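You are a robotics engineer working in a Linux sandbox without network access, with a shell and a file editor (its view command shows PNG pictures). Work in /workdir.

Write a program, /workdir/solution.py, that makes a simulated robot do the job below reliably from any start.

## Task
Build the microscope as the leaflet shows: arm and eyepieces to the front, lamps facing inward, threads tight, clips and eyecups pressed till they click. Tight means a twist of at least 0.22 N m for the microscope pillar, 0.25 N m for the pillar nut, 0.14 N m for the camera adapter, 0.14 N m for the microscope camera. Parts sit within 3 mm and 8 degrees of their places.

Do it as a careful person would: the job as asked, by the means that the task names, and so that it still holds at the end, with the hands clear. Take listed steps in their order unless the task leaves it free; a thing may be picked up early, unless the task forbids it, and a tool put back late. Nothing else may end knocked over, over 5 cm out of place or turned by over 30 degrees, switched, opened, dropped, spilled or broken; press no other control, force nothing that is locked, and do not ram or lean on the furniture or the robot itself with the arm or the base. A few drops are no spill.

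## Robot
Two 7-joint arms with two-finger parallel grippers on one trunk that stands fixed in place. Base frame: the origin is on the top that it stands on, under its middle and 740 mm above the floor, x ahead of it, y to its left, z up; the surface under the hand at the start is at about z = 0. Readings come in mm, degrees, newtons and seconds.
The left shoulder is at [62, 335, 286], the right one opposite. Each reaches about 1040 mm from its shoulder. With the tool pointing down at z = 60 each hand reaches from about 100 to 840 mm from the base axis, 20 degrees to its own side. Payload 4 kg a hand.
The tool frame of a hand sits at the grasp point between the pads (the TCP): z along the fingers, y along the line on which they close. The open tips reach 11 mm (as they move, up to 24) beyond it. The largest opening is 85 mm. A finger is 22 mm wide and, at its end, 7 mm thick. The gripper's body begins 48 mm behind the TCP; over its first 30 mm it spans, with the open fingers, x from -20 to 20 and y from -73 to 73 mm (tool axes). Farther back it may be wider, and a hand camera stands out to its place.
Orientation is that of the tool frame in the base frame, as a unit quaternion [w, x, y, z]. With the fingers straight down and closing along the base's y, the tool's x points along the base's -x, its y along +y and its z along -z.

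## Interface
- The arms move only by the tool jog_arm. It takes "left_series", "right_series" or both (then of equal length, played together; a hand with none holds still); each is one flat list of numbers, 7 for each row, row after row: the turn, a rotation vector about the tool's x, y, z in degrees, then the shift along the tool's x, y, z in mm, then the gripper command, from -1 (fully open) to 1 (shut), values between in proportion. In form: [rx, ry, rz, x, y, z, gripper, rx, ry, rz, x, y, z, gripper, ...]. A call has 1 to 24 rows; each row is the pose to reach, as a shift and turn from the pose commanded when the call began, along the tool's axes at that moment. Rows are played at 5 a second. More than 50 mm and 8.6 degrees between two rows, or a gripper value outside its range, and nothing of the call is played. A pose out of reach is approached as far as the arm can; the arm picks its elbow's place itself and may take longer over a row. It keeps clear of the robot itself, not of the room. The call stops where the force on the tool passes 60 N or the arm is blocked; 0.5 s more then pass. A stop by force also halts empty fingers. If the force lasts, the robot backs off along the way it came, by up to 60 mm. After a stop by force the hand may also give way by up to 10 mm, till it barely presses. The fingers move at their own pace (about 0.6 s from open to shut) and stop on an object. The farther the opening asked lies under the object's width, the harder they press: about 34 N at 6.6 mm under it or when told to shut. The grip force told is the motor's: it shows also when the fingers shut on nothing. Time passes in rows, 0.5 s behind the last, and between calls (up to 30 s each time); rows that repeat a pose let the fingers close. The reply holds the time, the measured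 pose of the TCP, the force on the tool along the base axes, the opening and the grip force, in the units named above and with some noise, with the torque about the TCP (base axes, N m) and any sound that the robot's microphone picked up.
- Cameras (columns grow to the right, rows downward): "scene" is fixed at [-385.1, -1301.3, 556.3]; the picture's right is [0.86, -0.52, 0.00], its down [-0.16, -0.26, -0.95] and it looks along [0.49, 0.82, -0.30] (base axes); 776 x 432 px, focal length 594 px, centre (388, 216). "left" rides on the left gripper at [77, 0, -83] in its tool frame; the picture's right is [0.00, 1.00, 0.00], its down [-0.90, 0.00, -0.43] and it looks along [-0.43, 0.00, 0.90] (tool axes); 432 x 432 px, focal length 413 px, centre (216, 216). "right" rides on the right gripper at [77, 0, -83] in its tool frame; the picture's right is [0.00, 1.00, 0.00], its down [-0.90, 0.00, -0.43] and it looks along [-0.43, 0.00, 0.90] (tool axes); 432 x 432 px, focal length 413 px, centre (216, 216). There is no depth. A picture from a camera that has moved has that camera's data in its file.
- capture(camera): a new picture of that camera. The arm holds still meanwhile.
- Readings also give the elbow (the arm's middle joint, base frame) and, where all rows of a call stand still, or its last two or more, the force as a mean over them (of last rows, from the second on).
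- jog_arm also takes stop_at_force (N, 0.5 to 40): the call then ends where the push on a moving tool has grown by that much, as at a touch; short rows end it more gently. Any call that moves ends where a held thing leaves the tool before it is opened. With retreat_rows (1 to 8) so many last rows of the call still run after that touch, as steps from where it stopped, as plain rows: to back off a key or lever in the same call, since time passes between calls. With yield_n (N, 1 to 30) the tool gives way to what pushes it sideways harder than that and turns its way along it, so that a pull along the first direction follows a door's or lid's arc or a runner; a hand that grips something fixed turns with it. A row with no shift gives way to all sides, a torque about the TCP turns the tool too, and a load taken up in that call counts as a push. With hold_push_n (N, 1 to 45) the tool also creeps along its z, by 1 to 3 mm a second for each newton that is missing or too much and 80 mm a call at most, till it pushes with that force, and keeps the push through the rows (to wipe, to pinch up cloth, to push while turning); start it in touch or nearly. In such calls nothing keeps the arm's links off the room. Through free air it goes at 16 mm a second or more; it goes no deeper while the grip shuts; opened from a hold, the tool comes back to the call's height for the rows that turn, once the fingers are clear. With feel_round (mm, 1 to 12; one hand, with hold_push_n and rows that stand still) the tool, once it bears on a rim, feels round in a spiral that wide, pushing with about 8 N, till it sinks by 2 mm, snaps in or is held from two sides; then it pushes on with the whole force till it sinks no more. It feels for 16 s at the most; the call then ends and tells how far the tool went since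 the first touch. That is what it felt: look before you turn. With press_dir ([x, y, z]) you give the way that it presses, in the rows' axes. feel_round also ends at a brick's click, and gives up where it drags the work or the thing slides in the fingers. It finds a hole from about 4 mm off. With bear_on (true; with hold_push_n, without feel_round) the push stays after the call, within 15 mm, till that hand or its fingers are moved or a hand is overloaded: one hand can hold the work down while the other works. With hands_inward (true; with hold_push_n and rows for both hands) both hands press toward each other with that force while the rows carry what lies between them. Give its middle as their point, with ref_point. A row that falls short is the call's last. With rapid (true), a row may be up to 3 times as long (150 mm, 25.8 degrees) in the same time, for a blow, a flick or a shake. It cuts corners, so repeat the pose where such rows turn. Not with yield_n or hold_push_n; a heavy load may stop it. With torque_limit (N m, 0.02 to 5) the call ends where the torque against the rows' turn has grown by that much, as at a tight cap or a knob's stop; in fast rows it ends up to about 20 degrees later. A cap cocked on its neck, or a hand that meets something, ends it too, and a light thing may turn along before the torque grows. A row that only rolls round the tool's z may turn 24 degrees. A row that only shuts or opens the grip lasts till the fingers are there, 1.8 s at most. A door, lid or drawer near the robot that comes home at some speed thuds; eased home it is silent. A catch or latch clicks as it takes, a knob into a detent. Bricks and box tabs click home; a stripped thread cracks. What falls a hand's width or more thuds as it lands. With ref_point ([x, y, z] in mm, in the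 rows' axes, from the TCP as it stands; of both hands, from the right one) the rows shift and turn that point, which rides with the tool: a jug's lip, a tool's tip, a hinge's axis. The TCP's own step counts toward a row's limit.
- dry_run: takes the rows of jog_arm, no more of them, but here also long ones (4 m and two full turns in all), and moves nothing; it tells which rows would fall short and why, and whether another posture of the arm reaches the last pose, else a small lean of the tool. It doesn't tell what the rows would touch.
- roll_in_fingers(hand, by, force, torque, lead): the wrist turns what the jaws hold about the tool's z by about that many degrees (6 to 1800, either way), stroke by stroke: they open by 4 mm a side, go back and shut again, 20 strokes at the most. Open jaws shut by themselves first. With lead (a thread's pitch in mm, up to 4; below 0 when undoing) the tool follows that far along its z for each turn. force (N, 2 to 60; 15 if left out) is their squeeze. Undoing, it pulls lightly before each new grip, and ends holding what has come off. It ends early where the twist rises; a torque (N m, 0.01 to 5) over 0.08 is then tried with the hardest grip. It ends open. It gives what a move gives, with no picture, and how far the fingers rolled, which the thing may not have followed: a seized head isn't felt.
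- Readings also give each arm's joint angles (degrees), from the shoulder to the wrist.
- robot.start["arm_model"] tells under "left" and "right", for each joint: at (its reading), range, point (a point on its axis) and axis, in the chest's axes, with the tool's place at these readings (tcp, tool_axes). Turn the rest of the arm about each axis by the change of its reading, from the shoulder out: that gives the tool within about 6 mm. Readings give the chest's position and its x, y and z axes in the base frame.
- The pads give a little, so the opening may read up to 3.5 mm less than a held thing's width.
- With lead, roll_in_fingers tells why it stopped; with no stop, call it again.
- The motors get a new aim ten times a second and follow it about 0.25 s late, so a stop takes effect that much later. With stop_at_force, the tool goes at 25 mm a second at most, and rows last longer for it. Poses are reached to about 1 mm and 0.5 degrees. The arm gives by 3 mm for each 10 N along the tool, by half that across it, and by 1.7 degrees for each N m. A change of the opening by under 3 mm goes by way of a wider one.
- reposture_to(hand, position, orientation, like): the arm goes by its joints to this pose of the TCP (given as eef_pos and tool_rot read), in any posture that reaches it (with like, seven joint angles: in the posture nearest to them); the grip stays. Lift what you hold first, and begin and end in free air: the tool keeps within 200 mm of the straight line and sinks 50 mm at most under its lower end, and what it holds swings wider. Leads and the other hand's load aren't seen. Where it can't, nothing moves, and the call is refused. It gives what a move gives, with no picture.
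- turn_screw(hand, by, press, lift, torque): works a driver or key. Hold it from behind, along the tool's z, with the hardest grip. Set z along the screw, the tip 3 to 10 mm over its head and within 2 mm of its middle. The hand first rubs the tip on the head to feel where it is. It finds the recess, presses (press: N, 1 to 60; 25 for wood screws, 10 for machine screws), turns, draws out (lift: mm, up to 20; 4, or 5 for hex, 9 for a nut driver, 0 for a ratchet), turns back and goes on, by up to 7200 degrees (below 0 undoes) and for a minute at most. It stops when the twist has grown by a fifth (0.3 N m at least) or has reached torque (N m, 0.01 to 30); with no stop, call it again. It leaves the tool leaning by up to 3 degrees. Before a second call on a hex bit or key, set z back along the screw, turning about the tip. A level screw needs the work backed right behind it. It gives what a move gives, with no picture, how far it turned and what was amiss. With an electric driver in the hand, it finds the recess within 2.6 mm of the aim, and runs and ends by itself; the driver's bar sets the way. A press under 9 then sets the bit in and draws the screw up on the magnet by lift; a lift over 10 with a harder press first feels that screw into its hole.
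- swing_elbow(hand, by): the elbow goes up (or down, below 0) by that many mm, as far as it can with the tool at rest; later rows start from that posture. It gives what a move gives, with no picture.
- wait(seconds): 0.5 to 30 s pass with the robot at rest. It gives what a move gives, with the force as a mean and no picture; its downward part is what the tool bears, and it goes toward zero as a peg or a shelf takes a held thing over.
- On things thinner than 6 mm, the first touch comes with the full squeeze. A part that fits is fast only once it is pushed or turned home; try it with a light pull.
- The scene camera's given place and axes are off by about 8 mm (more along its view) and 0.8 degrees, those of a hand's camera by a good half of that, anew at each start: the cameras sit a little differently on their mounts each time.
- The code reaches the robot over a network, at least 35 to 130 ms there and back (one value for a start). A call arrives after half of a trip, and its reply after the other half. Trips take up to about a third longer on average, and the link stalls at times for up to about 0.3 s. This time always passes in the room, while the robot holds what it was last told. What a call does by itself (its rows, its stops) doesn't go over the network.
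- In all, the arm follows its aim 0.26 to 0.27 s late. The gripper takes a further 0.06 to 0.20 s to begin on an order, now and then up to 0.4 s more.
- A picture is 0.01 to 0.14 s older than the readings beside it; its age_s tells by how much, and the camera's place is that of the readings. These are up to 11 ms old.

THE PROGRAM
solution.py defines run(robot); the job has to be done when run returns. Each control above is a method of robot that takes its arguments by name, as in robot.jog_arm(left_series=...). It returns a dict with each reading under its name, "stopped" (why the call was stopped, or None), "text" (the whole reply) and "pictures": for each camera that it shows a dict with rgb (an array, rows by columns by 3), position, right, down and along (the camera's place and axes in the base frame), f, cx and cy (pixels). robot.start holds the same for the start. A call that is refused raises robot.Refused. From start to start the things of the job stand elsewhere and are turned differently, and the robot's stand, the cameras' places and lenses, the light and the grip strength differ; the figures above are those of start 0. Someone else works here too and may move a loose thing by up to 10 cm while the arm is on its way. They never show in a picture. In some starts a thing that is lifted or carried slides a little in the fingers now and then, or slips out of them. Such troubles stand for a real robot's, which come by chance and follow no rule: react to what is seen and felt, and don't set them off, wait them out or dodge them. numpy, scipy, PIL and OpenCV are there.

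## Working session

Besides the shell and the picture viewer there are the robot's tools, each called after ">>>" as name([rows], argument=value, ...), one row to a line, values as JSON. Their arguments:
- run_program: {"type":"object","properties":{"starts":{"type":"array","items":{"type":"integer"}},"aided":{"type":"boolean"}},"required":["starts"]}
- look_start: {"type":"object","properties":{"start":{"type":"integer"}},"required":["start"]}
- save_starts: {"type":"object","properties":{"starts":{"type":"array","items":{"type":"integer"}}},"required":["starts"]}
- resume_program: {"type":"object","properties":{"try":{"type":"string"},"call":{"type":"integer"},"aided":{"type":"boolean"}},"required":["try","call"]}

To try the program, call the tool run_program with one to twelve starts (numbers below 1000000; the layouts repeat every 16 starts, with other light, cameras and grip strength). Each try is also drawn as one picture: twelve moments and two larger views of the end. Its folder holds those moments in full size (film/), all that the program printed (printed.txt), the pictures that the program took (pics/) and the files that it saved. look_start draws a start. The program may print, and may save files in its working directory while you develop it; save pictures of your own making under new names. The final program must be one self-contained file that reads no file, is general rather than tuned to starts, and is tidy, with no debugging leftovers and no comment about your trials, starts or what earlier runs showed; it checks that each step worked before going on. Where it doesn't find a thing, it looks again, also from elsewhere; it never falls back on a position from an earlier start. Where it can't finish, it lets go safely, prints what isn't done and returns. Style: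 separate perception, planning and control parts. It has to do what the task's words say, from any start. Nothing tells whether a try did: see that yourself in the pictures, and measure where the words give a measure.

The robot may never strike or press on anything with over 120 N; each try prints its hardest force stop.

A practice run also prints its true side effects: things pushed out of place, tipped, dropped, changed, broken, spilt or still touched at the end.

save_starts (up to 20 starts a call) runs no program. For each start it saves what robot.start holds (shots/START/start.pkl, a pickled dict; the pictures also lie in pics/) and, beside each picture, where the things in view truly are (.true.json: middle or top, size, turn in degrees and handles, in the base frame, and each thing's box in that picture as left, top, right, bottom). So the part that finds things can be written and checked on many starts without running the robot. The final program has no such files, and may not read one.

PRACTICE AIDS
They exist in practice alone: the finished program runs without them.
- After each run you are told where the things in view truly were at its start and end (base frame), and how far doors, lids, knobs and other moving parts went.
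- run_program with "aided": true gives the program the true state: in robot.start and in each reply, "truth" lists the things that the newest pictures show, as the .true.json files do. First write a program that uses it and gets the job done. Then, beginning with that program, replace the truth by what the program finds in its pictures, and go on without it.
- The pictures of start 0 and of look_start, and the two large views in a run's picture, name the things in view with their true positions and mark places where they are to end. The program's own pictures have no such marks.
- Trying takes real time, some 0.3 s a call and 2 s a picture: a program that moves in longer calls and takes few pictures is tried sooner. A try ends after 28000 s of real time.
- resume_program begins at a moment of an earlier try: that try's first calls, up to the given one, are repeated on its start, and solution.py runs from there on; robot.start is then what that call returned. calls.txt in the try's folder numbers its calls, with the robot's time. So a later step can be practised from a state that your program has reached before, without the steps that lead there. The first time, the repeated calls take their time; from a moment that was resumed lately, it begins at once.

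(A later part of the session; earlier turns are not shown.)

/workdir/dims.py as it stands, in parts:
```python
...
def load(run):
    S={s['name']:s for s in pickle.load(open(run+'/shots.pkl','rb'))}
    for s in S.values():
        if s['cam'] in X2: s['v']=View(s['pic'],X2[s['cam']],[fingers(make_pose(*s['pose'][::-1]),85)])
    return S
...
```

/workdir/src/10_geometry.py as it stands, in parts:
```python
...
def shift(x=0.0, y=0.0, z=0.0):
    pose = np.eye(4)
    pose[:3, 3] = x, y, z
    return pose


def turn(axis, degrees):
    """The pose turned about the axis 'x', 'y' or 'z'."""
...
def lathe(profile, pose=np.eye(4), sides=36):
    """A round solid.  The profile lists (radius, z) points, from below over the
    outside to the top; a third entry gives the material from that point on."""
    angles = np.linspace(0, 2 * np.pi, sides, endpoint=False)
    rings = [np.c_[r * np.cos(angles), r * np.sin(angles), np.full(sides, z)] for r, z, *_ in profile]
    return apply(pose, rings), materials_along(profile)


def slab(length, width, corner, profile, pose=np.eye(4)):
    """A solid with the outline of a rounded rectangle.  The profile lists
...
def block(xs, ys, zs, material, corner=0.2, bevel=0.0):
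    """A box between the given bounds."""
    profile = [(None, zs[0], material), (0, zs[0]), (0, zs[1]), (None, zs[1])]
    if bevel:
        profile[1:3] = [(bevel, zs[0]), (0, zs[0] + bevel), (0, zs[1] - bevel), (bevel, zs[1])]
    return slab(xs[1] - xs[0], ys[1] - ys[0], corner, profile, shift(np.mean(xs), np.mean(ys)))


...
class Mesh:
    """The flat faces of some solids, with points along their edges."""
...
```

```bash
cd /workdir; cat devlib.py mk.sh cal.py pm.py dims.py d2.py lst.py mont.py
```

```text
import numpy as np, cv2, pickle
from scipy.spatial.transform import Rotation as Rot
def q2R(q): return Rot.from_quat([q[1],q[2],q[3],q[0]]).as_matrix()
def R2q(R):
    q=Rot.from_matrix(R).as_quat(); return [float(q[3]),float(q[0]),float(q[1]),float(q[2])]
def Rz(d): return Rot.from_euler('z',d,degrees=True).as_matrix()
def Ry(d): return Rot.from_euler('y',d,degrees=True).as_matrix()
def Rx(d): return Rot.from_euler('x',d,degrees=True).as_matrix()
DOWN=np.diag([-1.,1,-1])
CAMP=np.array([77.,0,-83]); CAMR=np.array([[0,1,0],[-0.9028,0,-0.43],[-0.43,0,0.9028]]).T
class Dev:
    def __init__(s,robot):
        s.r=robot; s.last=robot.start; s.grip={'left':-1,'right':-1}; s.n=0; s.shots=[]
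    def pose(s,h): return np.array(s.last[h+'_eef_pos'],float),q2R(s.last[h+'_tool_rot'])
    def jog(s,h,rows,**k):
        s.last=s.r.jog_arm(**{h+'_series':[float(x) for r in rows for x in r]},**k); return s.last
    def move(s,h,p,R=None,g=None,step=45,rstep=8,**k):
        if g is not None: s.grip[h]=g
        for it in range(6):
            p0,R0=s.pose(h)
            R1=R0 if R is None else R
            d=R0.T@(np.array(p,float)-p0); rv=Rot.from_matrix(R0.T@R1).as_rotvec(degrees=True)
            n=max(1,int(np.ceil(max(np.linalg.norm(d)/step,np.linalg.norm(rv)/rstep))))
            m=min(n,24)
            r=s.jog(h,[[*(rv*(i+1)/n),*(d*(i+1)/n),s.grip[h]] for i in range(m)],**k)
            if r['stopped']: print('stopped',r['stopped']); return r
            if m==n: break
        return r
    def look(s,h,eye,target,up=(0,0,1)):
        z=np.array(target,float)-eye; z/=np.linalg.norm(z)
        y=-np.array(up,float); y-=z*(y@z); y/=np.linalg.norm(y); x=np.cross(y,z)
        R=np.c_[x,y,z]@CAMR.T
        return s.move(h,np.array(eye,float)-R@CAMP,R)
    def cap(s,c,name=None):
        r=s.r.capture(camera=c); 
        p=r['pictures'][c]
        s.shots.append(dict(name=name,cam=c,pic=p,truth=r.get('truth'),pose=s.pose(c) if c!='scene' else None))
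        if name: cv2.imwrite(name+'.png',p['rgb'][...,::-1])
        return r
    def save(s): pickle.dump(s.shots,open('shots.pkl','wb'))
def ray(p,u,v):
    d=np.array(p['along'])+(u-p['cx'])/p['f']*np.array(p['right'])+(v-p['cy'])/p['f']*np.array(p['down']); return np.array(p['position'],float),d/np.linalg.norm(d)
def onz(p,u,v,z=0):
    o,d=ray(p,u,v); return o+d*(z-o[2])/d[2]
def tri(obs):
    A=np.zeros((3,3));b=np.zeros(3)
    for p,u,v in obs:
        o,d=ray(p,u,v); M=np.eye(3)-np.outer(d,d); A+=M;b+=M@o
    return np.linalg.solve(A,b)
def proj(p,X):
    X=np.asarray(X,float)-p['position']; z=X@p['along']
    return np.stack([p['cx']+p['f']*(X@p['right'])/z,p['cy']+p['f']*(X@p['down'])/z],-1)

class Kin:
    def __init__(s,start,h):
        m=start['arm_model'][h]; P=np.array(m['point'])+np.array(start['chest position']);A=np.array(m['axis']);q=np.array(m['at'])
        T=np.eye(4);s.P=[];s.A=[]
        for i in range(7):
            s.P.append(T[:3,:3]@P[i]+T[:3,3]); s.A.append(np.round(T[:3,:3]@A[i]))
            R=Rot.from_rotvec(A[i]/np.linalg.norm(A[i])*np.radians(-q[i])).as_matrix();E=np.eye(4);E[:3,:3]=R;E[:3,3]=P[i]-R@P[i];T=T@E
        s.tcp=T[:3,:3]@(np.array(m['tcp'])+start['chest position'])+T[:3,3]; s.R0=np.round(T[:3,:3]@np.array(m['tool_axes']).T)
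        s.sign=np.array([a.sum() for a in s.A]); s.sh=np.array([s.P[0][0],s.P[0][1],s.P[1][2]])
        s.l1=s.P[3][2]-s.P[1][2]; s.l2=s.P[5][2]-s.P[3][2]; s.l3=s.tcp[2]-s.P[5][2]; s.rng=np.array(m['range'])
    def fk(s,q):
        R=np.eye(3);t=np.zeros(3)
        for i in range(7):
            r=Rot.from_rotvec(s.A[i]*np.radians(q[i])).as_matrix(); t=t+R@(s.P[i]-r@s.P[i]); R=R@r
        return R@s.tcp+t,R@s.R0
    def ik(s,p,R):
        w=np.array(p)-R[:,2]*s.l3-s.sh; d=np.linalg.norm(w); c=(d*d-s.l1**2-s.l2**2)/(2*s.l1*s.l2)
        if abs(c)>1: return None
        q4=np.arccos(c); az=np.degrees(np.arctan2(w[1],w[0])); q2=np.arctan2(np.hypot(w[0],w[1]),w[2])-np.arctan2(s.l2*np.sin(q4),s.l1+s.l2*c)
        M=(Rz(az)@Ry(np.degrees(q2+q4))).T@R@s.R0.T
        a,b,c=Rot.from_matrix(M).as_euler('ZYZ',degrees=True)
        q=np.array([az,np.degrees(q2),0,np.degrees(q4),a,b,c])*s.sign
        return q
    def margin(s,q): return -99 if q is None else min((q-s.rng[:,0]).min(),(s.rng[:,1]-q).min())
def tilt(az,t): return Rz(az)@Ry(t)@DOWN
def camR(eye,target,downdir):
    z=np.array(target,float)-eye; z/=np.linalg.norm(z)
    y=np.array(downdir,float); y-=z*(y@z); y/=np.linalg.norm(y); x=np.cross(y,z)
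    R=np.c_[x,y,z]@CAMR.T
    return np.array(eye,float)-R@CAMP,R
class Dev2(Dev):
    def __init__(s,robot):
        super().__init__(robot); s.k={h:Kin(robot.start,h) for h in ('left','right')}
    def q(s,h): return np.array(s.last[h+'_joint angles'])
    def repo(s,h,p,R):
        q=s.k[h].ik(p,R)
        s.last=s.r.reposture_to(hand=h,position=[float(x) for x in p],orientation=R2q(R),like=[float(x) for x in q]); return s.last
    def path(s,h,poses,**k):
        while poses:
            p0,R0=s.pose(h)
            r=s.jog(h,[[*Rot.from_matrix(R0.T@R).as_rotvec(degrees=True),*(R0.T@(p-p0)),s.grip[h]] for p,R in poses[:18]],**k); poses=poses[18:]
            if r['stopped']: print('stopped',r['stopped']); break
        return r
    def go(s,h,p,R):
        k=s.k[h]; p0,R0=s.pose(h); q0=k.ik(p0,R0); q1=k.ik(p,R)
        if k.margin(q1)<2: print('unreachable',h,p,q1); return None
        if q0 is None or np.abs(q0-s.q(h))[[4,5,6]].max()>100: print('repo',q0,s.q(h)); return s.repo(h,p,R)
        e0=p0-k.fk(q0)[0]; e1=p-k.fk(q1)[0]
        for n in range(1,200):
            poses=[]; pp,RR=p0,R0; ok=True
            for i in range(1,n+1):
                a,B=k.fk(q0+(q1-q0)*i/n); a=a+e0+(e1-e0)*i/n
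                if np.linalg.norm(a-pp)>46 or Rot.from_matrix(RR.T@B).magnitude()>np.radians(8): ok=False;break
                poses.append((a,B)); pp,RR=a,B
            if ok: break
        r=s.path(h,poses)
        return r
class Dev3(Dev2):
    def rest(s,t=0.5):
        s.last=s.r.wait(seconds=t); return s.last
    def shot(s,h,name):
        for i in range(4):
            p=s.pose(h)[0]; s.rest()
            if np.linalg.norm(p-s.pose(h)[0])<0.3: break
        return s.cap(h,name)
def loadpics(run,cam=None):
    import glob,json
    out=[]
    for f in sorted(glob.glob(run+'/pics/*.png')):
        if cam and not f.endswith(cam+'.png'): continue
        p={k:(np.array(v) if isinstance(v,list) else v) for k,v in json.load(open(f[:-4]+'.json')).items()}; p['rgb']=cv2.imread(f)[...,::-1].copy(); p['file']=f; out.append(p)
    return out
#!/bin/bash
cat devlib.py $1 > solution.py
from devlib import *
from scipy.optimize import least_squares
import itertools,time
def fix(p,x):
    R=np.c_[p['right'],p['down'],p['along']]; u,_,v=np.linalg.svd(R); R=u@v
    R2=R@Rot.from_rotvec(np.radians(x[3:6])).as_matrix()
    q=dict(p); q['position']=p['position']+R@x[:3]; q['right'],q['down'],q['along']=R2.T
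    if len(x)>6: q['f']=p['f']*(1+x[6]/100); q['k']=x[7]
    return q
def back(p,uv,z=0):
    a=(uv-[p['cx']-.5,p['cy']-.5])/p['f']; a=a*(1+p.get('k',0)*(a**2).sum(1,keepdims=True))
    d=p['along']+a[:,:1]*p['right']+a[:,1:]*p['down']; return (p['position']+d*((z-p['position'][2])/d[:,2:]))[:,:2]
def fwd(p,X):
    return proj(p,X)-.5
def ortho(p,x0,y0,nx,ny,res):
    X,Y=np.meshgrid(x0+res*np.arange(nx),y0+res*np.arange(ny)); uv=fwd(p,np.dstack([X,Y,0*X])).astype(np.float32)
    rgb=p['rgb'].astype(np.float32); g=np.log(rgb.sum(2)+10)
    b=cv2.GaussianBlur(rgb,(0,0),3); wood=((b[...,0]>1.2*b[...,2])&(b[...,0]<1.7*b[...,1])&(b[...,0]>b[...,1]*1.08)).astype(np.uint8)
    w=cv2.remap(g,uv[...,0],uv[...,1],cv2.INTER_CUBIC); m=cv2.remap(wood,uv[...,0],uv[...,1],cv2.INTER_NEAREST)
    return cv2.GaussianBlur(w,(0,0),1.0)-cv2.GaussianBlur(w,(0,0),4),cv2.erode(m,np.ones((31,31),np.uint8))
def calib(pics,extra=False,verbose=True,res=1.0,x0=None):
    x=np.zeros(6) if x0 is None else np.array(x0)
    for it,win in enumerate((16,4,3)):
        P=[fix(p,x) for p in pics]
        C=np.vstack([back(p,np.array([[0,0],[431,0],[0,431],[431,431.]])) for p in P]); lo=np.maximum(C.min(0),[-50,-1200]);hi=np.minimum(C.max(0),[800,900]); nx,ny=((hi-lo)/res).astype(int)
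        O=[ortho(p,*lo,nx,ny,res) for p in P]; M=[]; r=10
        for i,j in itertools.combinations(range(len(P)),2):
            m=O[i][1]&O[j][1]; e=r+win+1; m[:e]=0;m[-e:]=0;m[:,:e]=0;m[:,-e:]=0
            if m.sum()<500: continue
            pts=cv2.goodFeaturesToTrack(O[i][0],60,0.003,12,mask=m,blockSize=7)
            if pts is None: continue
            A=[];B=[]
            for u,v in pts[:,0].astype(int):
                s=cv2.matchTemplate(O[j][0][v-r-win:v+r+win+1,u-r-win:u+r+win+1],O[i][0][v-r:v+r+1,u-r:u+r+1],cv2.TM_CCOEFF_NORMED)
                _,best,_,(a,b)=cv2.minMaxLoc(s)
                if best<0.75 or not(0<a<2*win and 0<b<2*win): continue
                n=s[b-1:b+2,a-1:a+2]; gr=np.array([n[1,2]-n[1,0],n[2,1]-n[0,1]])/2; xy=(n[2,2]+n[0,0]-n[0,2]-n[2,0])/4
                H=np.array([[n[1,2]+n[1,0]-2*n[1,1],xy],[xy,n[2,1]+n[0,1]-2*n[1,1]]])
                if np.linalg.eigvalsh(-H)[0]<0.02: continue
                A.append([u,v]);B.append(np.array([u+a-win,v+b-win])-np.linalg.solve(H,gr))
            if A:
                w=lambda U:np.c_[lo+res*np.array(U),np.zeros(len(U))]
                M.append((i,j,fwd(P[i],w(A)),fwd(P[j],w(B))))
        def f(x):
            Q=[fix(p,x) for p in pics]
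            return np.concatenate([(back(Q[i],a)-back(Q[j],b)).ravel() for i,j,a,b in M])
        s=least_squares(f,x,loss='cauchy',f_scale=1.0 if it==0 else .3); x=s.x
        if verbose: print(it,len(s.fun)//2,x.round(2),np.median(abs(s.fun)).round(3))
    if verbose:
        Q=[fix(p,x) for p in pics]
        print([(i,j,len(a),np.median(back(Q[i],a)-back(Q[j],b),0).round(2).tolist()) for i,j,a,b in M][:12])
    if extra:
        s=least_squares(f,np.r_[x,0,0],loss='cauchy',f_scale=.3); print('extra',s.x.round(3),np.median(abs(s.fun)))
    def g(x):
        Q=[fix(p,x[:6]) for p in pics]
        return np.concatenate([(back(Q[i],a,x[6])-back(Q[j],b,x[6])).ravel() for i,j,a,b in M])
    s=least_squares(g,np.r_[x,0],loss='cauchy',f_scale=.3); print('plane free',s.x.round(2),np.median(abs(s.fun)))
    n=len(pics)
    def g(y):
        Q=[fix(p,y[:6]) for p in pics]; o=y[6:].reshape(-1,2)
        return np.r_[np.concatenate([(back(Q[i],a)+o[i]-back(Q[j],b)-o[j]).ravel() for i,j,a,b in M]),o.ravel()*.3]
    s=least_squares(g,np.r_[x,np.zeros(2*n)],loss='cauchy',f_scale=.3); print('offsets free',s.x[:6].round(2),np.median(abs(s.fun)),s.x[6:].reshape(-1,2).round(1).tolist())
    return x
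if __name__=='__main__':
    import sys
    np.set_printoptions(suppress=True)
    S=pickle.load(open(sys.argv[1]+'/shots.pkl','rb'))
    for h in ('left','right'):
        t=time.time(); calib([s['pic'] for s in S if s['cam']==h and s['name'].startswith('cal')],True); print(time.time()-t)
# parametric models for dimension fitting
exec(open('/workdir/src/00_head.py').read()); exec(open('/workdir/src/10_geometry.py').read())
DARK,WHITE,CHROME,BLUE,RED,BRASS,GREY,WOOD=range(8)
def base(H=18,b=2,cr=18,L=210,W=180,sx=75,sz=34,sr=5,bx=26,by=22,bz=27.5,br=7,bh=3.2,rx=-20,ro=35,ri=30,rz=21,fz=18.2,kx=-20,ky=72,kw=24,kh=13.5,kz=42):
    s=[slab(L,W,cr,[(None,0,WHITE),(b,0),(0,b),(0,H-b),(b,H),(None,H)]),
       lathe([(sr,H,CHROME),(sr,sz-.7),(sr-.7,sz),(0,sz)],shift(sx),20),
       lathe([(ro,H,WHITE),(ro,rz),(ri,rz,GREY),(ri,fz),(0,fz)],shift(rx),48)]
    for g in (-1,1):
        s+=[lathe([(br,H,CHROME),(br,bz),(bh,bz),(bh,H),(0,H)],shift(bx,g*by),20),
            slab(kw,kw,1.5,[(0,H,DARK),(0,kz),((kw-kh)/2,kz),((kw-kh)/2,H+2),(None,H+2)],shift(kx,g*ky))]
    return s
def arm(x0=-28,x1=28,w=25,h=60,cr=5,bore=12,kx=-14,kz=36,kr=18,k0=27,k1=47,kb=3,s0=-40,sw=16,sz=56,nw=20,nz=15,rx=-95,ro=35,ri=27,rz=15):
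    a=slab(x1-x0,2*w,cr,[(0,0,WHITE),(0,h)],shift((x0+x1)/2))[0]
    an=np.arctan2(a[0,:,1],a[0,:,0]); hole=lambda z:np.c_[bore*np.cos(an),bore*np.sin(an),np.full(len(an),z)]
    s=[block((x0,x1),(-w,w),(0,h),WHITE,cr),lathe([(bore,h+.05,WHITE),(bore-.01,h+.1,GREY),(0,h+.1)]),
       block((s0,x0),(-sw,sw),(nz,sz),DARK),block((rx+ro-6,x0),(-nw,nw),(0,nz-.1),WHITE),
       lathe([(ri,0,WHITE),(ro,0),(ro,rz),(ri,rz),(ri,0)],shift(rx),48)]
    for g in (-1,1): s.append(lathe([(0,k0,DARK),(kr,k0),(kr,k1-kb),(kr-kb,k1),(0,k1)],shift(kx,0,kz)@turn('x',g*90)))
    return s
def head(sr=20,z0=9,z1=51,x0=-29,x1=29,w=47,cr=6,b=2.5,px=9,pr=16,ph=11,pz=65,tx=-48,ty=30,tz=70,tr=15,ti=12,tl=24,an=45):
    s=[lathe([(0,0,DARK),(sr,0),(sr,z0)]),block((x0,x1),(-w,w),(z0,z1),WHITE,cr,b),
       lathe([(pr,z1,DARK),(pr,pz),(ph,pz),(ph,z1+.5,GREY),(0,z1+.5)],shift(px))]
    for g in (-1,1): s.append(lathe([(tr,-50,WHITE),(tr,-tl,DARK),(tr,0),(ti,0),(ti,-tl),(0,-tl)],shift(tx,g*ty,tz)@turn('y',-an)))
    return s
def zoom(r0=23,z0=16,r1=26,z1=46,r2=29,z2=56,r3=29.6,z3=76,h=100,ri=21,d=10):
    return [lathe([(0,0,DARK),(r0,0),(r0,z0,WHITE),(r1,z0),(r1,z1),(r2,z1),(r2,z2,DARK),(r3,z2),(r3,z3),(r2,z3,WHITE),(r2,h),(ri,h),(ri,h-d,DARK),(0,h-d)],sides=48)]
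def eyep(r0=11.3,z0=25,r1=15,z1=47,r2=12.5,h=52,rl=10):
    return [lathe([(0,0,CHROME),(r0,0),(r0,z0,DARK),(r1,z0),(r1,z1),(r2,z1),(r2,h),(rl,h,GREY),(0,h)])]
def cup(r0=15.5,z0=9,r1=18,h=17,ri=16.5,rh=10,zh=7):
    return [lathe([(13,0,DARK),(r0,0),(r0,z0),(r1,h),(ri,h),(rh,zh),(rh,zh-1),(13,zh-1),(13,0)])]
def adapter(r0=20,z0=19,r1=17,z1=23,z2=38,r2=12,h=44,ri=9):
    return [lathe([(0,0,CHROME),(r0,0),(r0,z0),(r1,z1),(r1,z2),(r2,z2),(r2,h),(ri,h,DARK),(ri,h-3),(0,h-3)])]
def camera(r0=17,z0=8,w=24,cr=5,h=45,b=.8,l=20):
    return [lathe([(0,0,DARK),(r0,0),(r0,z0)]),slab(2*w,2*w,cr,[(None,z0,RED),(0,z0),(0,h-b),(b,h),(w-l,h,GREY),(None,h)])]
def sleeve(ro=17,ri=12,h=104): return [lathe([(ri,0,DARK),(ro,0),(ro,h),(ri,h),(ri,0)])]
def collar(ro=19,ri=12,h=20): return [lathe([(ri,0,BLUE),(ro,0),(ro,h),(ri,h),(ri,0)])]
def nut(r=19.7,z=16,r2=17,h=20): return [lathe([(0,0,DARK),(r,0),(r,z),(r2,h),(0,h)])]
def relay(r=10,h=26,ri=8): return [lathe([(0,0,BRASS),(r,0),(r,h),(ri,h,GREY),(0,h)])]
def disc(r=29,h=8): return [lathe([(0,0,DARK),(r,0),(r,h),(0,h)],sides=48)]
def pillar(r0=20.3,z0=12,r1=18,z1=15,r=11,z2=199,rs=5,h=211):
    return [lathe([(0,0,CHROME),(r0,0),(r0,z0),(r1,z1),(r,z1),(r,z2),(rs,z2),(rs,h-.7),(rs-.7,h),(0,h)])]
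def clip(rp=2.5,z0=7.5,r=6,h=19,L=42,w=4.2,zb=8.3):
    return [lathe([(0,0,CHROME),(rp,0),(rp,z0),(r,z0),(r,h-1),(r-1,h),(0,h)],sides=20),block((-L,-4),(-w,w),(zb-.4,zb+.4),CHROME)]
def lamp(p=6,z0=22,w=8,z1=44,rn=3.6,z2=66,x3=5,z3=77,x4=15,z4=80,hx=29,hz=64,hr=9.5,hl=16,hl2=23,hr2=5,an=40):
    return [block((-p,p),(-p,p),(0,z0),DARK),block((-w,w),(-w,w),(z0,z1),DARK,1.2),rod((0,0,z1),(0,0,z2),rn,CHROME),rod((0,0,z2),(x3,0,z3),rn,CHROME),rod((x3,0,z3),(x4,0,z4),rn,CHROME),
        lathe([(0,0,DARK),(hr,0),(hr,hl),(hr2,hl2),(0,hl2)],shift(hx,0,hz)@turn('y',-an),24)]
import pickle,inspect,sys
from pm import *
TINTS=np.array([[45,45,48],[205,203,200],[160,160,160],[25,70,170],[185,25,22],[170,130,30],[80,82,90],[150,108,68]],float)
exec(open('/workdir/src/30_vision.py').read())
np.set_printoptions(precision=2,suppress=True,linewidth=150)
X2={'left':from_twist([-2.5,-3.8,1.2,.05,-.51,-.22]),'right':from_twist([-.2,-.75,10.7,.17,-.06,-.12])}
def fingers(T,w):
    tip=np.interp(w,[0,15,42,65,85],[23.9,24.3,22.3,17.9,10.9]); s=[]
    for g in (-1,1):
        s+=[block((-11,11),sorted((g*w/2,g*(w/2+7))),(tip-40,tip),DARK),block((-12,12),sorted((g*(w/2+7),g*(w/2+15))),(tip-55,tip-7),DARK),block((-19,19),sorted((g*(w/2-8 if w>50 else w/2),g*(w/2+35))),(tip-80,tip-42),DARK)]
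    return Body(Mesh(s),T)
def load(run):
    S={s['name']:s for s in pickle.load(open(run+'/shots.pkl','rb'))}
    for s in S.values():
        if s['cam'] in X2: s['v']=View(s['pic'],X2[s['cam']],[fingers(make_pose(*s['pose'][::-1]),85)])
    return S
def draw(body,v,others=(),size=340):
    o=Outline(body,v,others); 
    if not len(o.index): return np.zeros((size,size,3),np.uint8)
    c=(o.pixels.min(0)+o.pixels.max(0))/2; r=np.ptp(o.pixels,axis=0).max()/2+8; k=size/2/r
    im=cv2.warpAffine(v.rgb[...,::-1].copy(),np.array([[k,0,size/2-k*c[0]],[0,k,size/2-k*c[1]]]),(size,size),flags=cv2.INTER_CUBIC)
    im=(255*(im/255)**.75).astype(np.uint8)
    pl,f=o.nearest(np.zeros(len(o.index)),1.0)
    for p,ff in zip((o.pixels-c)*k+size/2,f): cv2.circle(im,(int(p[0]*16),int(p[1]*16)),14,(0,255,0) if ff>.3 else (0,0,255),-1,cv2.LINE_AA,4)
    return im
def fitdims(fn,groups,free,init={},sig=1.5):
    """groups: list of [pose, views, spread, others]"""
    P={k:v.default for k,v in inspect.signature(fn).parameters.items()}; P.update(init); P0=dict(P)
    for it in range(7):
        m=Mesh(fn(**P)); 
        for g in groups:
            f=fit_pose(Body(m,g[0]),g[1],g[2],g[3],search=it==0); g[0]=f.pose
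        if not free: break
        D=[]
        for k in free:
            m2=Mesh(fn(**{**P,k:P[k]+1e-3}))
            pts,_,_,_,_=m.edge_samples
            _,idx=cKDTree(m2.edge_samples[0]).query(pts); d=(m2.edge_samples[0][idx]-pts)/1e-3; d[np.linalg.norm(d,axis=1)>3]=0; D.append(d)
        n=len(free); N=n+6*len(groups); H=np.zeros((N,N)); b=np.zeros(N)
        for gi,g in enumerate(groups):
            for v in g[1]:
                o=Outline(Body(m,g[0]),v,g[3],8)
                if not len(o.index): continue
                J6=o.jacobian(g[0]); J=np.zeros((len(J6),N)); J[:,n+6*gi:n+6*gi+6]=J6
                for k in range(n): J[:,k]=(J6[:,:3]*D[k][o.index]).sum(1)
                pl,f=o.nearest(np.zeros(len(J)),[3,2.5,2,1.5,1.2,1,1][it]); w=o.weights*f/12
                H+=(J*w[:,None]).T@J; b+=(J*w[:,None]).T@pl
            H[n+6*gi:n+6*gi+6,n+6*gi:n+6*gi+6]+=np.diag(np.maximum(g[2],1e-3)**-2.)
        H[:n,:n]+=np.eye(n)/sig**2; b[:n]-=np.array([P[k]-P0[k] for k in free])/sig**2
        x=np.linalg.solve(H,b); sd=np.sqrt(np.diag(np.linalg.inv(H)))
        for i,k in enumerate(free): P[k]+=x[i]
        for gi,g in enumerate(groups): g[0]=g[0]@from_twist(x[n+6*gi:n+6*gi+6])
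    print(fn.__name__,' '.join(f'{k}={P[k]:.1f}'+('?' if sd[i]>.5 else '') for i,k in enumerate(free)),'| pos',groups[0][0][:3,3],round(heading(groups[0][0][:3,0]),1),'sup',round(f.support if isinstance(f,Fit) else 0,2))
    m=Mesh(fn(**P)); return [draw(Body(m,g[0]),v,g[3]) for g in groups for v in g[1]]
def sheet(ims,out,cols=5):
    ims=list(ims)
    while len(ims)%cols: ims.append(ims[0]*0)
    cv2.imwrite(out,np.vstack([np.hstack(ims[i:i+cols]) for i in range(0,len(ims),cols)]))
A=load('/workdir/runs/008_start2'); B=load('/workdir/runs/009_start2')
UPR=[2,2,0,0,0,2]
def tab(x,y,yaw,names,z=0,spread=UPR,t=np.eye(4)): return [shift(x,y,z)@turn('z',yaw)@t,[A[n]['v'] for n in names.split()],spread,[]]
def held(x,y,yaw,n,w,z=0):
    s=B[n]; T=make_pose(*s['other'][::-1]); return [T@inverse(make_pose(*s['grasp'][::-1]))@shift(x,y,z)@turn('z',yaw),[s['v']],[1.5,1.5,1.5,2,2,2],[fingers(T,w)]]
def allp(fn,skip=''): return [k for k in inspect.signature(fn).parameters if k not in skip.split()]
if __name__=='__main__':
    ims=[]
    ims+=fitdims(base,[tab(341,-9,1,'base_top base_a base_b base_c')],allp(base,'kz'))
    ims+=fitdims(arm,[tab(447,151,0,'arm_top arm_a lamp_b'),held(447,151,0,'arm_0',50),held(447,151,0,'arm_1',50),held(447,151,0,'arm_u',50)],allp(arm,'h'))
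    ims+=fitdims(head,[tab(329,-188,187,'head_a head_b')]+[held(329,-188,187,'head_'+k,32) for k in '01u'],allp(head,''))
    sheet(ims,'tmp/a.png')
from dims import *
ims=[]
fitdims(base,[tab(341,-9,1,'base_top base_a base_b base_c')],allp(base,'kz L W H'),dict(H=20,b=3,rz=23,fz=20.2,bz=28,sz=35))
fitdims(head,[tab(326,-189,187,'head_a'),tab(301,-240,186,'head_b')]+[held(326,-189,187,'head_'+k,32) for k in '01u'],allp(head,''),dict(z0=11,x0=-28,x1=28,b=3.5,ty=31,tr=15.5))
ims+=fitdims(zoom,[tab(148,75,0,'zoom'),held(148,75,0,'zoom_0',58),held(148,75,0,'zoom_u',58)],allp(zoom,'h'))[:2]
ims+=fitdims(eyep,[tab(245,-193,0,'eyep'),held(245,-193,0,'eyep_0',30),held(245,-193,0,'eyep_u',30)],allp(eyep,'h'))[:2]
ims+=fitdims(cup,[tab(229,-307,0,'cup adapter')],allp(cup,'h'))
ims+=fitdims(adapter,[tab(326,-341,0,'adapter camera'),held(326,-341,0,'adapter_0',40)],allp(adapter,'h'))[::2]
ims+=fitdims(camera,[tab(411,-361,-109,'camera adapter'),held(411,-361,-109,'camera_0',48),held(411,-361,-109,'camera_u',48)],allp(camera,'h'))[:1]
ims+=fitdims(sleeve,[held(484,-243,0,'sleeve_0',34),held(484,-243,0,'sleeve_u',34)],allp(sleeve,'h'))[1:]
ims+=fitdims(collar,[tab(340,253,0,'collar clip_b clip_a')],allp(collar,''))[:1]
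ims+=fitdims(nut,[tab(174,237,0,'clip_b clip_a')],allp(nut,'h'))[:1]
ims+=fitdims(relay,[tab(42,-217,0,'relay')],allp(relay,'h'))[:1]
ims+=fitdims(disc,[tab(265,267,0,'collar clip_b clip_a',12)],allp(disc,''))[1:2]
ims+=fitdims(pillar,[tab(631,204,0,'pillar_top pillar_foot')],allp(pillar,'h'))
ims+=fitdims(clip,[tab(279,197,-5,'clip_b clip_a collar',7),held(279,197,-5,'clip_0',12,7),held(279,197,-5,'clip_1',12,7)],allp(clip,'h'))[:1]
g=[tab(435,278,-92,'lamp_top lamp_a lamp_b',3,[2,2,.3,1,1,1],turn('y',3)),tab(505,276,-92,'lamp_top lamp_a lamp_b',3,[2,2,.3,1,1,1],turn('y',3)),held(435,278,-92,'lamp_0',16,3),held(435,278,-92,'lamp_1',16,3)]
ims+=fitdims(lamp,g,allp(lamp,''))[3:6]; print(to_twist(turn('z',92)@g[0][0]))
sheet(ims,'tmp/a.png')
import json,sys,pickle
for s in range(16):
    seen={}
    for c in ['scene','left','right']:
        d=json.load(open(f'shots/{s}/pics/000_{c}.true.json'))
        for t in d['things']:
            seen[(t['name'],tuple(t['centre']))]=t
    st=pickle.load(open(f'shots/{s}/start.pkl','rb'))
    print('=== start',s,'L',st['left_eef_pos'],'R',st['right_eef_pos'],'scene',st['pictures']['scene']['position'],st['pictures']['scene']['f'],st['pictures']['left']['f'], st['chest position'])
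    for k in sorted(seen):
        t=seen[k]
        print('  ',t['name'],[int(x) for x in t['centre']],[int(x) for x in t['size']],int(t['yaw']),t['tilt'],[int(x) for x in t['foot_top_z']],{a:b for a,b in t.items() if a not in('name','centre','size','yaw','tilt','foot_top_z','box')} or '')
import cv2,numpy as np,sys
def mont(files,out,cols=3,sc=1.3,crop=None):
    ims=[]
    for f in files:
        im=cv2.imread(f)
        if im is None: continue
        if crop: im=im[crop[1]:crop[3],crop[0]:crop[2]]
        im=cv2.resize(im,None,fx=sc,fy=sc,interpolation=cv2.INTER_CUBIC); cv2.putText(im,f.split('/')[-1][:-4],(4,16),0,.55,(0,255,255),1); ims.append(im)
    while len(ims)%cols: ims.append(ims[0]*0)
    cv2.imwrite(out,np.vstack([np.hstack(ims[i:i+cols]) for i in range(0,len(ims),cols)]))
if __name__=='__main__':
    a=sys.argv; mont([f'{a[1]}/{n}.png' for n in a[5:]],'tmp/'+a[2]+'.png',int(a[3]),float(a[4]))
```

View /workdir/start0/pics/000_scene.png

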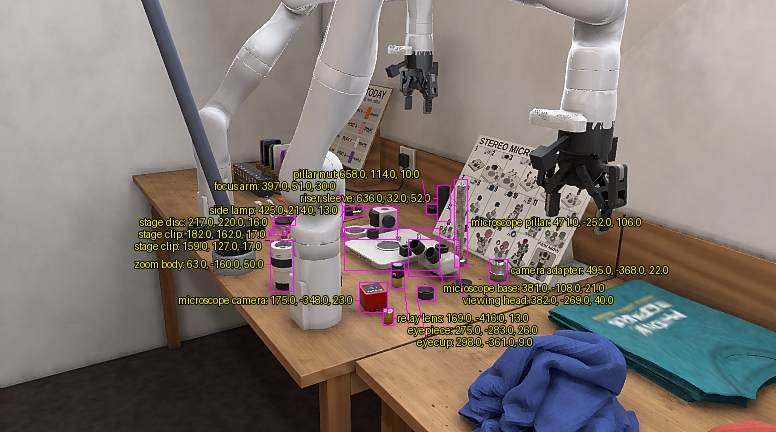

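```bash
cd /workdir; python3 lst.py | head -80; ls tmp | head -80
```

```text
=== start 0 L [542.0, 38.9, 336.6] R [305.1, -725.4, 282.0] scene [ -385.1 -1301.3   556.3] 593.5 413.3 [-0.2, -0.1, 285.9]
   camera adapter [495, -368, 22] [40, 40, 44] 89 0 [0, 44] 
   eyecup [298, -361, 9] [36, 36, 17] -116 0 [0, 17] 
   eyepiece [275, -283, 26] [30, 30, 52] -118 0 [0, 52] 
   focus arm [397, 51, 30] [94, 158, 60] -90 0 [0, 60] 
   microscope base [381, -108, 21] [180, 210, 42] -87 0 [0, 42] 
   microscope camera [175, -348, 23] [48, 48, 45] 168 0 [0, 45] 
   microscope pillar [471, -252, 106] [41, 41, 211] -134 0 [0, 211] 
   pillar nut [658, 114, 10] [40, 40, 20] 150 0 [0, 20] 
   relay lens [169, -416, 13] [20, 20, 26] 135 0 [0, 26] 
   riser sleeve [636, 32, 52] [34, 34, 104] 0 0 [0, 104] 
   side lamp [425, 214, 13] [45, 19, 84] 79 90 [3, 23] 
   stage clip [159, 127, 17] [12, 48, 19] -123 0 [7, 26] 
   stage clip [182, 162, 17] [12, 48, 19] -123 0 [7, 26] 
   stage disc [217, 220, 16] [58, 58, 8] -123 0 [12, 20] 
   viewing head [382, -269, 40] [94, 88, 81] -90 0 [0, 81] 
   zoom body [63, -160, 50] [59, 59, 100] 108 0 [0, 100] 
=== start 1 L [374.1, -41.4, 267.3] R [419.0, -624.9, 258.7] scene [ -266.7 -1024.    446.7] 593.5 413.3 [0.1, 0.1, 285.7]
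   camera adapter [266, -597, 22] [40, 40, 44] -114 0 [0, 44] 
   eyepiece [116, -439, 26] [30, 30, 52] -63 0 [0, 52] 
   eyepiece [209, -490, 26] [30, 30, 52] -127 0 [0, 52] 
   focus arm [391, -113, 30] [94, 158, 60] -90 0 [0, 60] 
   microscope base [288, -266, 21] [180, 210, 42] -90 0 [0, 42] 
   microscope camera [434, -508, 23] [48, 48, 45] 15 0 [0, 45] 
   microscope pillar [518, -4, 106] [41, 41, 211] 166 0 [0, 211] 
   pillar nut [520, 63, 10] [40, 40, 20] 172 0 [0, 20] 
   relay lens [228, -439, 13] [20, 20, 26] 138 0 [0, 26] 
   riser sleeve [446, -258, 52] [34, 34, 104] 17 0 [0, 104] 
   side lamp [363, 8, 45] [45, 19, 84] -90 3 [3, 88] 
   side lamp [433, 8, 45] [45, 19, 84] -90 3 [3, 88] 
   stage clip [95, -93, 17] [12, 48, 19] -106 0 [7, 26] 
   stage clip [107, -52, 17] [12, 48, 19] -106 0 [7, 26] 
   stage disc [124, 14, 16] [58, 58, 8] -106 0 [12, 20] 
   viewing head [338, -441, 40] [94, 88, 81] 94 0 [0, 81] 
=== start 2 L [453.1, 78.8, 317.6] R [398.4, -370.1, 340.8] scene [  50.  -811.7  393.9] 567.5 413.3 [0.1, 0.2, 285.9]
   camera adapter [326, -341, 22] [40, 40, 44] -179 0 [0, 44] 
   eyepiece [145, -172, 26] [30, 30, 52] -83 0 [0, 52] 
   eyepiece [245, -193, 26] [30, 30, 52] -76 0 [0, 52] 
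   focus arm [397, 151, 30] [94, 158, 60] -90 0 [0, 60] 
   microscope base [341, -9, 21] [180, 210, 42] -89 0 [0, 42] 
   microscope camera [411, -361, 23] [48, 48, 45] -109 0 [0, 45] 
   microscope pillar [631, 204, 106] [41, 41, 211] -118 0 [0, 211] 
   pillar collar [340, 253, 10] [38, 38, 20] -94 0 [0, 20] 
   riser sleeve [484, -243, 52] [34, 34, 104] 107 0 [0, 104] 
   side lamp [435, 263, 45] [45, 19, 84] -92 3 [3, 88] 
   side lamp [505, 261, 45] [45, 19, 84] -92 3 [3, 88] 
   stage clip [257, 157, 17] [12, 48, 19] -95 0 [7, 26] 
   stage clip [261, 199, 17] [12, 48, 19] -95 0 [7, 26] 
   stage disc [265, 267, 16] [58, 58, 8] -95 0 [12, 20] 
   viewing head [342, -187, 40] [94, 88, 81] 97 0 [0, 81] 
   zoom body [148, 75, 50] [59, 59, 100] -118 0 [0, 100] 
=== start 3 L [543.3, -10.8, 309.4] R [207.7, -781.6, 273.3] scene [  -34.3 -1629.6   639.2] 593.5 413.3 [0.0, 0.0, 285.8]
   camera adapter [395, -688, 22] [40, 40, 44] 106 0 [0, 44] 
   eyepiece [189, -593, 26] [30, 30, 52] -74 0 [0, 52] 
   eyepiece [195, -735, 26] [30, 30, 52] -103 0 [0, 52] 
   focus arm [408, -355, 30] [94, 158, 60] -89 0 [0, 60] 
   microscope base [338, -516, 21] [180, 210, 42] -90 0 [0, 42] 
   microscope pillar [579, -401, 106] [41, 41, 211] 158 0 [0, 211] 
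   pillar collar [517, -145, 10] [38, 38, 20] -68 0 [0, 20] 
   pillar nut [205, -383, 10] [40, 40, 20] 96 0 [0, 20] 
   relay lens [202, -518, 13] [20, 20, 26] 69 0 [0, 26] 
   riser sleeve [490, -551, 52] [34, 34, 104] -101 0 [0, 104] 
   side lamp [333, -199, 45] [45, 19, 84] -91 3 [3, 88] 
   stage clip [193, -289, 17] [12, 48, 19] -98 0 [7, 26] 
   stage clip [199, -247, 17] [12, 48, 19] -98 0 [7, 26] 
   stage disc [206, -179, 16] [58, 58, 8] -98 0 [12, 20] 
   viewing head [96, -764, 40] [94, 88, 81] -37 0 [0, 81] 
   zoom body [109, -516, 50] [59, 59, 100] 64 0 [0, 100] 
=== start 4 L [539.0, -68.5, 314.6] R [357.5, -541.4, 336.5] scene [ -188.  -1032.5   517.7] 469.4 413.3 [0.0, -0.0, 285.8]
   eyepiece [252, -560, 26] [30, 30, 52] -86 0 [0, 52] 
   eyepiece [261, -668, 26] [30, 30, 52] -100 0 [0, 52] 
   focus arm [397, -249, 30] [94, 158, 60] -90 0 [0, 60] 
   microscope base [324, -408, 21] [180, 210, 42] -93 0 [0, 42] 
   microscope pillar [473, -500, 106] [41, 41, 211] 8 0 [0, 211] 
   pillar collar [541, -23, 10] [38, 38, 20] -147 0 [0, 20] 
   pillar nut [237, -261, 10] [40, 40, 20] 163 0 [0, 20] 
   relay lens [100, -432, 13] [20, 20, 26] 108 0 [0, 26] 
   riser sleeve [584, -128, 52] [34, 34, 104] 99 0 [0, 104] 
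   side lamp [540, -213, 45] [45, 19, 84] -109 3 [3, 88] 
   side lamp [606, -236, 45] [45, 19, 84] -109 3 [3, 88] 
a.png
b.png
leaf0.png
leaf1.png
leaf2.png
scenes0.png
scenes1.pngTraceback (most recent call last):
  File "/workdir/lst.py", line 12, in <module>
    print('  ',t['name'],[int(x) for x in t['centre']],[int(x) for x in t['size']],int(t['yaw']),t['tilt'],[int(x) for x in t['foot_top_z']],{a:b for a,b in t.items() if a not in('name','centre','size','yaw','tilt','foot_top_z','box')} or '')
    ~~~~~^^^^^^^^^^^^^^^^^^^^^^^^^^^^^^^^^^^^^^^^^^^^^^^^^^^^^^^^^^^^^^^^^^^^^^^^^^^^^^^^^^^^^^^^^^^^^^^^^^^^^^^^^^^^^^^^^^^^^^^^^^^^^^^^^^^^^^^^^^^^^^^^^^^^^^^^^^^^^^^^^^^^^^^^^^^^^^^^^^^^^^^^^^^^^^^^^^^^^^^^^^^^^^^^^^^^^^^^^^^^^^^^^^^^^^^^^
BrokenPipeError: [Errno 32] Broken pipe
```

```bash
cd /workdir; cat > src/20_models.py <<'EOF'


# ======================================================================
# Models of the parts and of the hand
# ======================================================================

DARK, WHITE, CHROME, BLUE, RED, BRASS, GREY, WOOD = range(8)
TINTS = np.array([[45, 45, 48], [205, 203, 200], [160, 160, 160], [25, 70, 170],
                  [185, 25, 22], [170, 130, 30], [80, 82, 90], [150, 108, 68]], float)


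def tube_mesh(inner, outer, height, material):
    return Mesh([lathe([(inner, 0, material), (outer, 0), (outer, height), (inner, height), (inner, 0)])])


def base_mesh():
    solids = [slab(210, 180, 18, [(None, 0, WHITE), (2.6, 0), (0, 2.6), (0, 17.4), (2.6, 20), (None, 20)]),
              lathe([(4.7, 20, CHROME), (4.7, 33.8), (4, 34.5), (0, 34.5)], shift(75), 20),
              lathe([(34.7, 20, WHITE), (34.7, 22.6), (29.5, 22.6, GREY), (29.5, 20.5), (0, 20.5)], shift(-20), 48)]
    for side in (-1, 1):
        solids += [lathe([(7, 20, CHROME), (7, 27.7), (2.9, 27.7), (2.9, 20), (0, 20)], shift(26, 22 * side), 20),
                   slab(23, 23, 1.5, [(0, 20, DARK), (0, 42), (4.9, 42), (4.9, 22), (None, 22)], shift(-20, 72 * side))]
    return Mesh(solids)


def clip_mesh():
    return Mesh([lathe([(0, 0, CHROME), (2.4, 0), (2.4, 7.3), (6, 7.3), (6, 18), (5, 19), (0, 19)], sides=20),
                 block((-42, -4), (-3.8, 3.8), (8.5, 9.3), CHROME)])


def lamp_mesh():
    neck = [(0, 0, 44.5), (0, 0, 65.7), (5, 0, 77), (16.5, 0, 79)]
    shade = [(0, 0, DARK), (9, 0), (9, 15), (5, 21), (0, 21)]
    return Mesh([block((-6, 6), (-6, 6), (0, 22), DARK), block((-8, 8), (-8, 8), (22, 44.5), DARK, 1.2),
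                 *(rod(a, b, 3.9, CHROME) for a, b in zip(neck, neck[1:])),
                 lathe(shade, shift(30, 0, 65.4) @ turn('y', -43), 24)])


def arm_mesh():
    knob = [(0, 26.3, DARK), (17, 26.3), (17, 43.8), (14, 46.8), (0, 46.8)]
    return Mesh([block((-28, 28), (-25, 25), (0, 60), WHITE, 6),
                 lathe([(11.5, 60.05, WHITE), (11.49, 60.1, GREY), (0, 60.1)]),
                 block((-40, -28), (-15, 15), (15.5, 55.5), DARK),
                 block((-66, -28), (-19.6, 19.6), (0, 15.3), WHITE),
                 lathe([(26.5, 0, WHITE), (35, 0), (35, 15.4), (26.5, 15.4), (26.5, 0)], shift(-95), 48),
                 *(lathe(knob, shift(-11, 0, 35.5) @ turn('x', angle)) for angle in (-90, 90))])


def tube_mouth(side):
    """The mouth of one of the head's two eyepiece tubes."""
    return shift(-49, 31 * side, 69.7) @ turn('y', -45)


def head_mesh():
    tube = [(15.5, -50, WHITE), (15.5, -24, DARK), (15.5, 0), (12.1, 0), (12.1, -24), (0, -24)]
    return Mesh([lathe([(0, 0, DARK), (20, 0), (20, 11)]),
                 block((-28, 28), (-47, 47), (11, 51), WHITE, 6, 4),
                 lathe([(16, 51, DARK), (16, 65), (10.8, 65), (10.8, 51.5, GREY), (0, 51.5)], shift(9)),
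                 *(lathe(tube, tube_mouth(side)) for side in (-1, 1))])


MESHES = {
    'base': base_mesh(),
    'disc': Mesh([lathe([(0, 0, DARK), (29, 0), (29, 8), (0, 8)], sides=48)]),
    'clip': clip_mesh(),
    'lamp': lamp_mesh(),
    'pillar': Mesh([lathe([(0, 0, CHROME), (20.3, 0), (20.3, 12), (18, 16), (11, 16), (11, 199), (5, 199),
                           (5, 210.3), (4.3, 211), (0, 211)])]),
    'sleeve': tube_mesh(11.5, 17, 104, DARK),
    'arm': arm_mesh(),
    'collar': tube_mesh(12, 19, 20, BLUE),
    'nut': Mesh([lathe([(0, 0, DARK), (19.7, 0), (19.7, 16), (16.5, 20), (0, 20)])]),
    'zoom': Mesh([lathe([(0, 0, DARK), (22.7, 0), (22.7, 18.5, WHITE), (26, 18.5), (26, 48), (29, 48), (29, 56, DARK),
                         (29.5, 56), (29.5, 76), (29, 76, WHITE), (29, 100), (21, 100), (21, 90), (0, 90)], sides=48)]),
    'head': head_mesh(),
    'relay': Mesh([lathe([(0, 0, BRASS), (10, 0), (10, 26), (7.3, 26, GREY), (0, 26)])]),
    'adapter': Mesh([lathe([(0, 0, CHROME), (20, 0), (20, 19), (17, 23), (17, 38), (11.7, 38), (11.7, 44),
                            (9, 44, DARK), (9, 41), (0, 41)])]),
    'camera': Mesh([lathe([(0, 0, DARK), (16.7, 0), (16.7, 8)]),
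                    slab(48, 48, 5, [(None, 8, RED), (0, 8), (0, 44.2), (0.8, 45), (4, 45, GREY), (None, 45)])]),
    'eyepiece': Mesh([lathe([(0, 0, CHROME), (11.2, 0), (11.2, 24.5, DARK), (15, 24.5), (15, 46.6), (12.7, 46.6),
                             (12.7, 52), (10.3, 52, GREY), (0, 52)])]),
    'eyecup': Mesh([lathe([(13, 0, DARK), (16.8, 0), (16.8, 9), (18.2, 17), (16.7, 17), (11, 7), (11, 6),
                           (13, 6), (13, 0)])]),
}


def fingertip_reach(width):
    """How far the fingertips stand out beyond the TCP."""
    return np.interp(width, [0, 15, 42, 65, 85], [23.9, 24.3, 22.3, 17.9, 10.9])


def finger_boxes(width):
    """The bounds (x, y, z) of the links of both fingers in the tool frame."""
    tip, inner = fingertip_reach(width), width / 2
    links = [(11, inner, inner + 7, tip - 38, tip), (11, inner + 7, inner + 14, tip - 45, tip - 8),
             (14, inner, inner + 32, tip - 58, tip - 38), (20, inner / 2, 50 + 0.28 * width, -50, tip - 50)]
    return [((-half, half), sorted((side * near, side * far)), (back, front))
            for half, near, far, back, front in links for side in (-1, 1)]


def hand_boxes(width):
    """The fingers, the gripper's body and the cameras on it."""
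    spread = 62 + 0.14 * width
    return np.array(finger_boxes(width) + [
        ((-20, 20), (-spread, spread), (-95, -46)), ((-57, 97), (-23, 23), (-140, -76)),
        ((-38, 38), (-42, 42), (-140, -88)), ((-45, 90), (-46, 46), (-190, -140))])
EOF
python3 - <<'EOF'
import pickle,numpy as np
for s in range(16):
    st=pickle.load(open(f'/workdir/shots/{s}/start.pkl','rb'))
    print(s,np.round(st['left_joint angles']).astype(int).tolist(),np.round(st['right_joint angles']).astype(int).tolist(),np.round(st['left_eef_pos']).astype(int).tolist(),np.round(st['right_eef_pos']).astype(int).tolist())
print(st['arm_model']['left'])
EOF
```

```text
0 [25, 37, -15, 49, 9, 94, 144] [-68, 24, -14, 82, 6, 75, -127] [542, 39, 337] [305, -725, 282]
1 [38, 27, -18, 80, 8, 74, 123] [-31, 24, 12, 86, -5, 71, -136] [374, -41, 267] [419, -625, 259]
2 [21, 23, -18, 77, 7, 81, 142] [108, -36, 74, 97, 35, 93, 144] [453, 79, 318] [398, -370, 341]
3 [32, 42, -8, 46, 6, 93, 142] [-53, 26, 29, 82, -13, 75, -97] [543, -11, 309] [208, -782, 273]
4 [36, 49, -16, 31, 12, 101, 136] [-16, 8, 23, 94, -3, 80, -141] [539, -68, 315] [358, -541, 336]
5 [47, 37, 4, 46, -2, 97, 136] [-56, 6, 18, 96, -2, 78, -106] [453, -77, 352] [170, -662, 332]
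6 [-23, 29, -56, 88, 24, 76, 145] [-4, 19, -42, 82, 12, 84, 143] [489, 238, 273] [434, -152, 344]
7 [32, 42, -8, 40, 6, 98, 142] [-55, 25, 26, 82, -11, 76, -98] [543, -11, 332] [208, -782, 278]
8 [32, 42, -8, 48, 6, 90, 141] [-18, 25, 28, 76, -11, 82, -135] [543, -17, 289] [456, -605, 309]
9 [34, 25, -20, 82, 9, 75, 125] [21, 13, 53, 92, -11, 80, -146] [376, -14, 277] [418, -467, 330]
10 [51, 38, 10, 58, -6, 85, 138] [-56, 5, 18, 96, -2, 79, -106] [452, -83, 281] [171, -662, 337]
11 [-2, 16, -34, 90, 9, 77, 147] [-13, 17, -47, 91, 13, 77, 145] [427, 170, 312] [422, -182, 312]
12 [14, 24, -28, 81, 11, 77, 138] [-43, 35, -84, 88, 35, 88, 139] [452, 85, 290] [460, -289, 317]
13 [48, 28, -4, 80, 2, 72, 128] [-70, 5, 22, 93, -2, 82, -89] [373, -51, 253] [67, -680, 351]
14 [40, 47, 4, 36, -3, 97, 142] [-22, 26, 20, 85, -9, 71, -136] [540, -62, 302] [447, -605, 250]
15 [14, 22, -24, 82, 9, 79, 142] [121, -31, 74, 100, 30, 89, 130] [448, 104, 307] [377, -263, 338]
{'at': [13.62, 21.67, -24.41, 81.62, 8.95, 78.62, 141.72], 'range': [[-175.0, 175.0], [-126.0, 126.0], [-175.0, 175.0], [2.0, 145.0], [-175.0, 175.0], [-117.0, 117.0], [-175.0, 175.0]], 'point': [[60.0, 330.0, -128.3], [61.3, 335.2, 0.0], [138.3, 323.1, 195.5], [210.0, 299.8, 392.0], [366.7, 168.1, 351.9], [448.1, 103.7, 331.0], [448.0, 103.5, 163.5]], 'axis': [[0.0, 0.0, -1.0], [0.2355, 0.9719, 0.0], [0.3589, -0.087, 0.9293], [0.5878, 0.7945, -0.1526], [0.7696, -0.6073, -0.1973], [0.6194, 0.7851, -0.0001], [-0.0001, -0.0001, -1.0]], 'slides': [False, False, False, False, False, False, False], 'tcp': [448.0, 103.5, 21.5], 'tool_axes': [[-1.0, -0.0001, 0.0001], [-0.0001, 1.0, -0.0001], [-0.0001, -0.0001, -1.0]]}
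```

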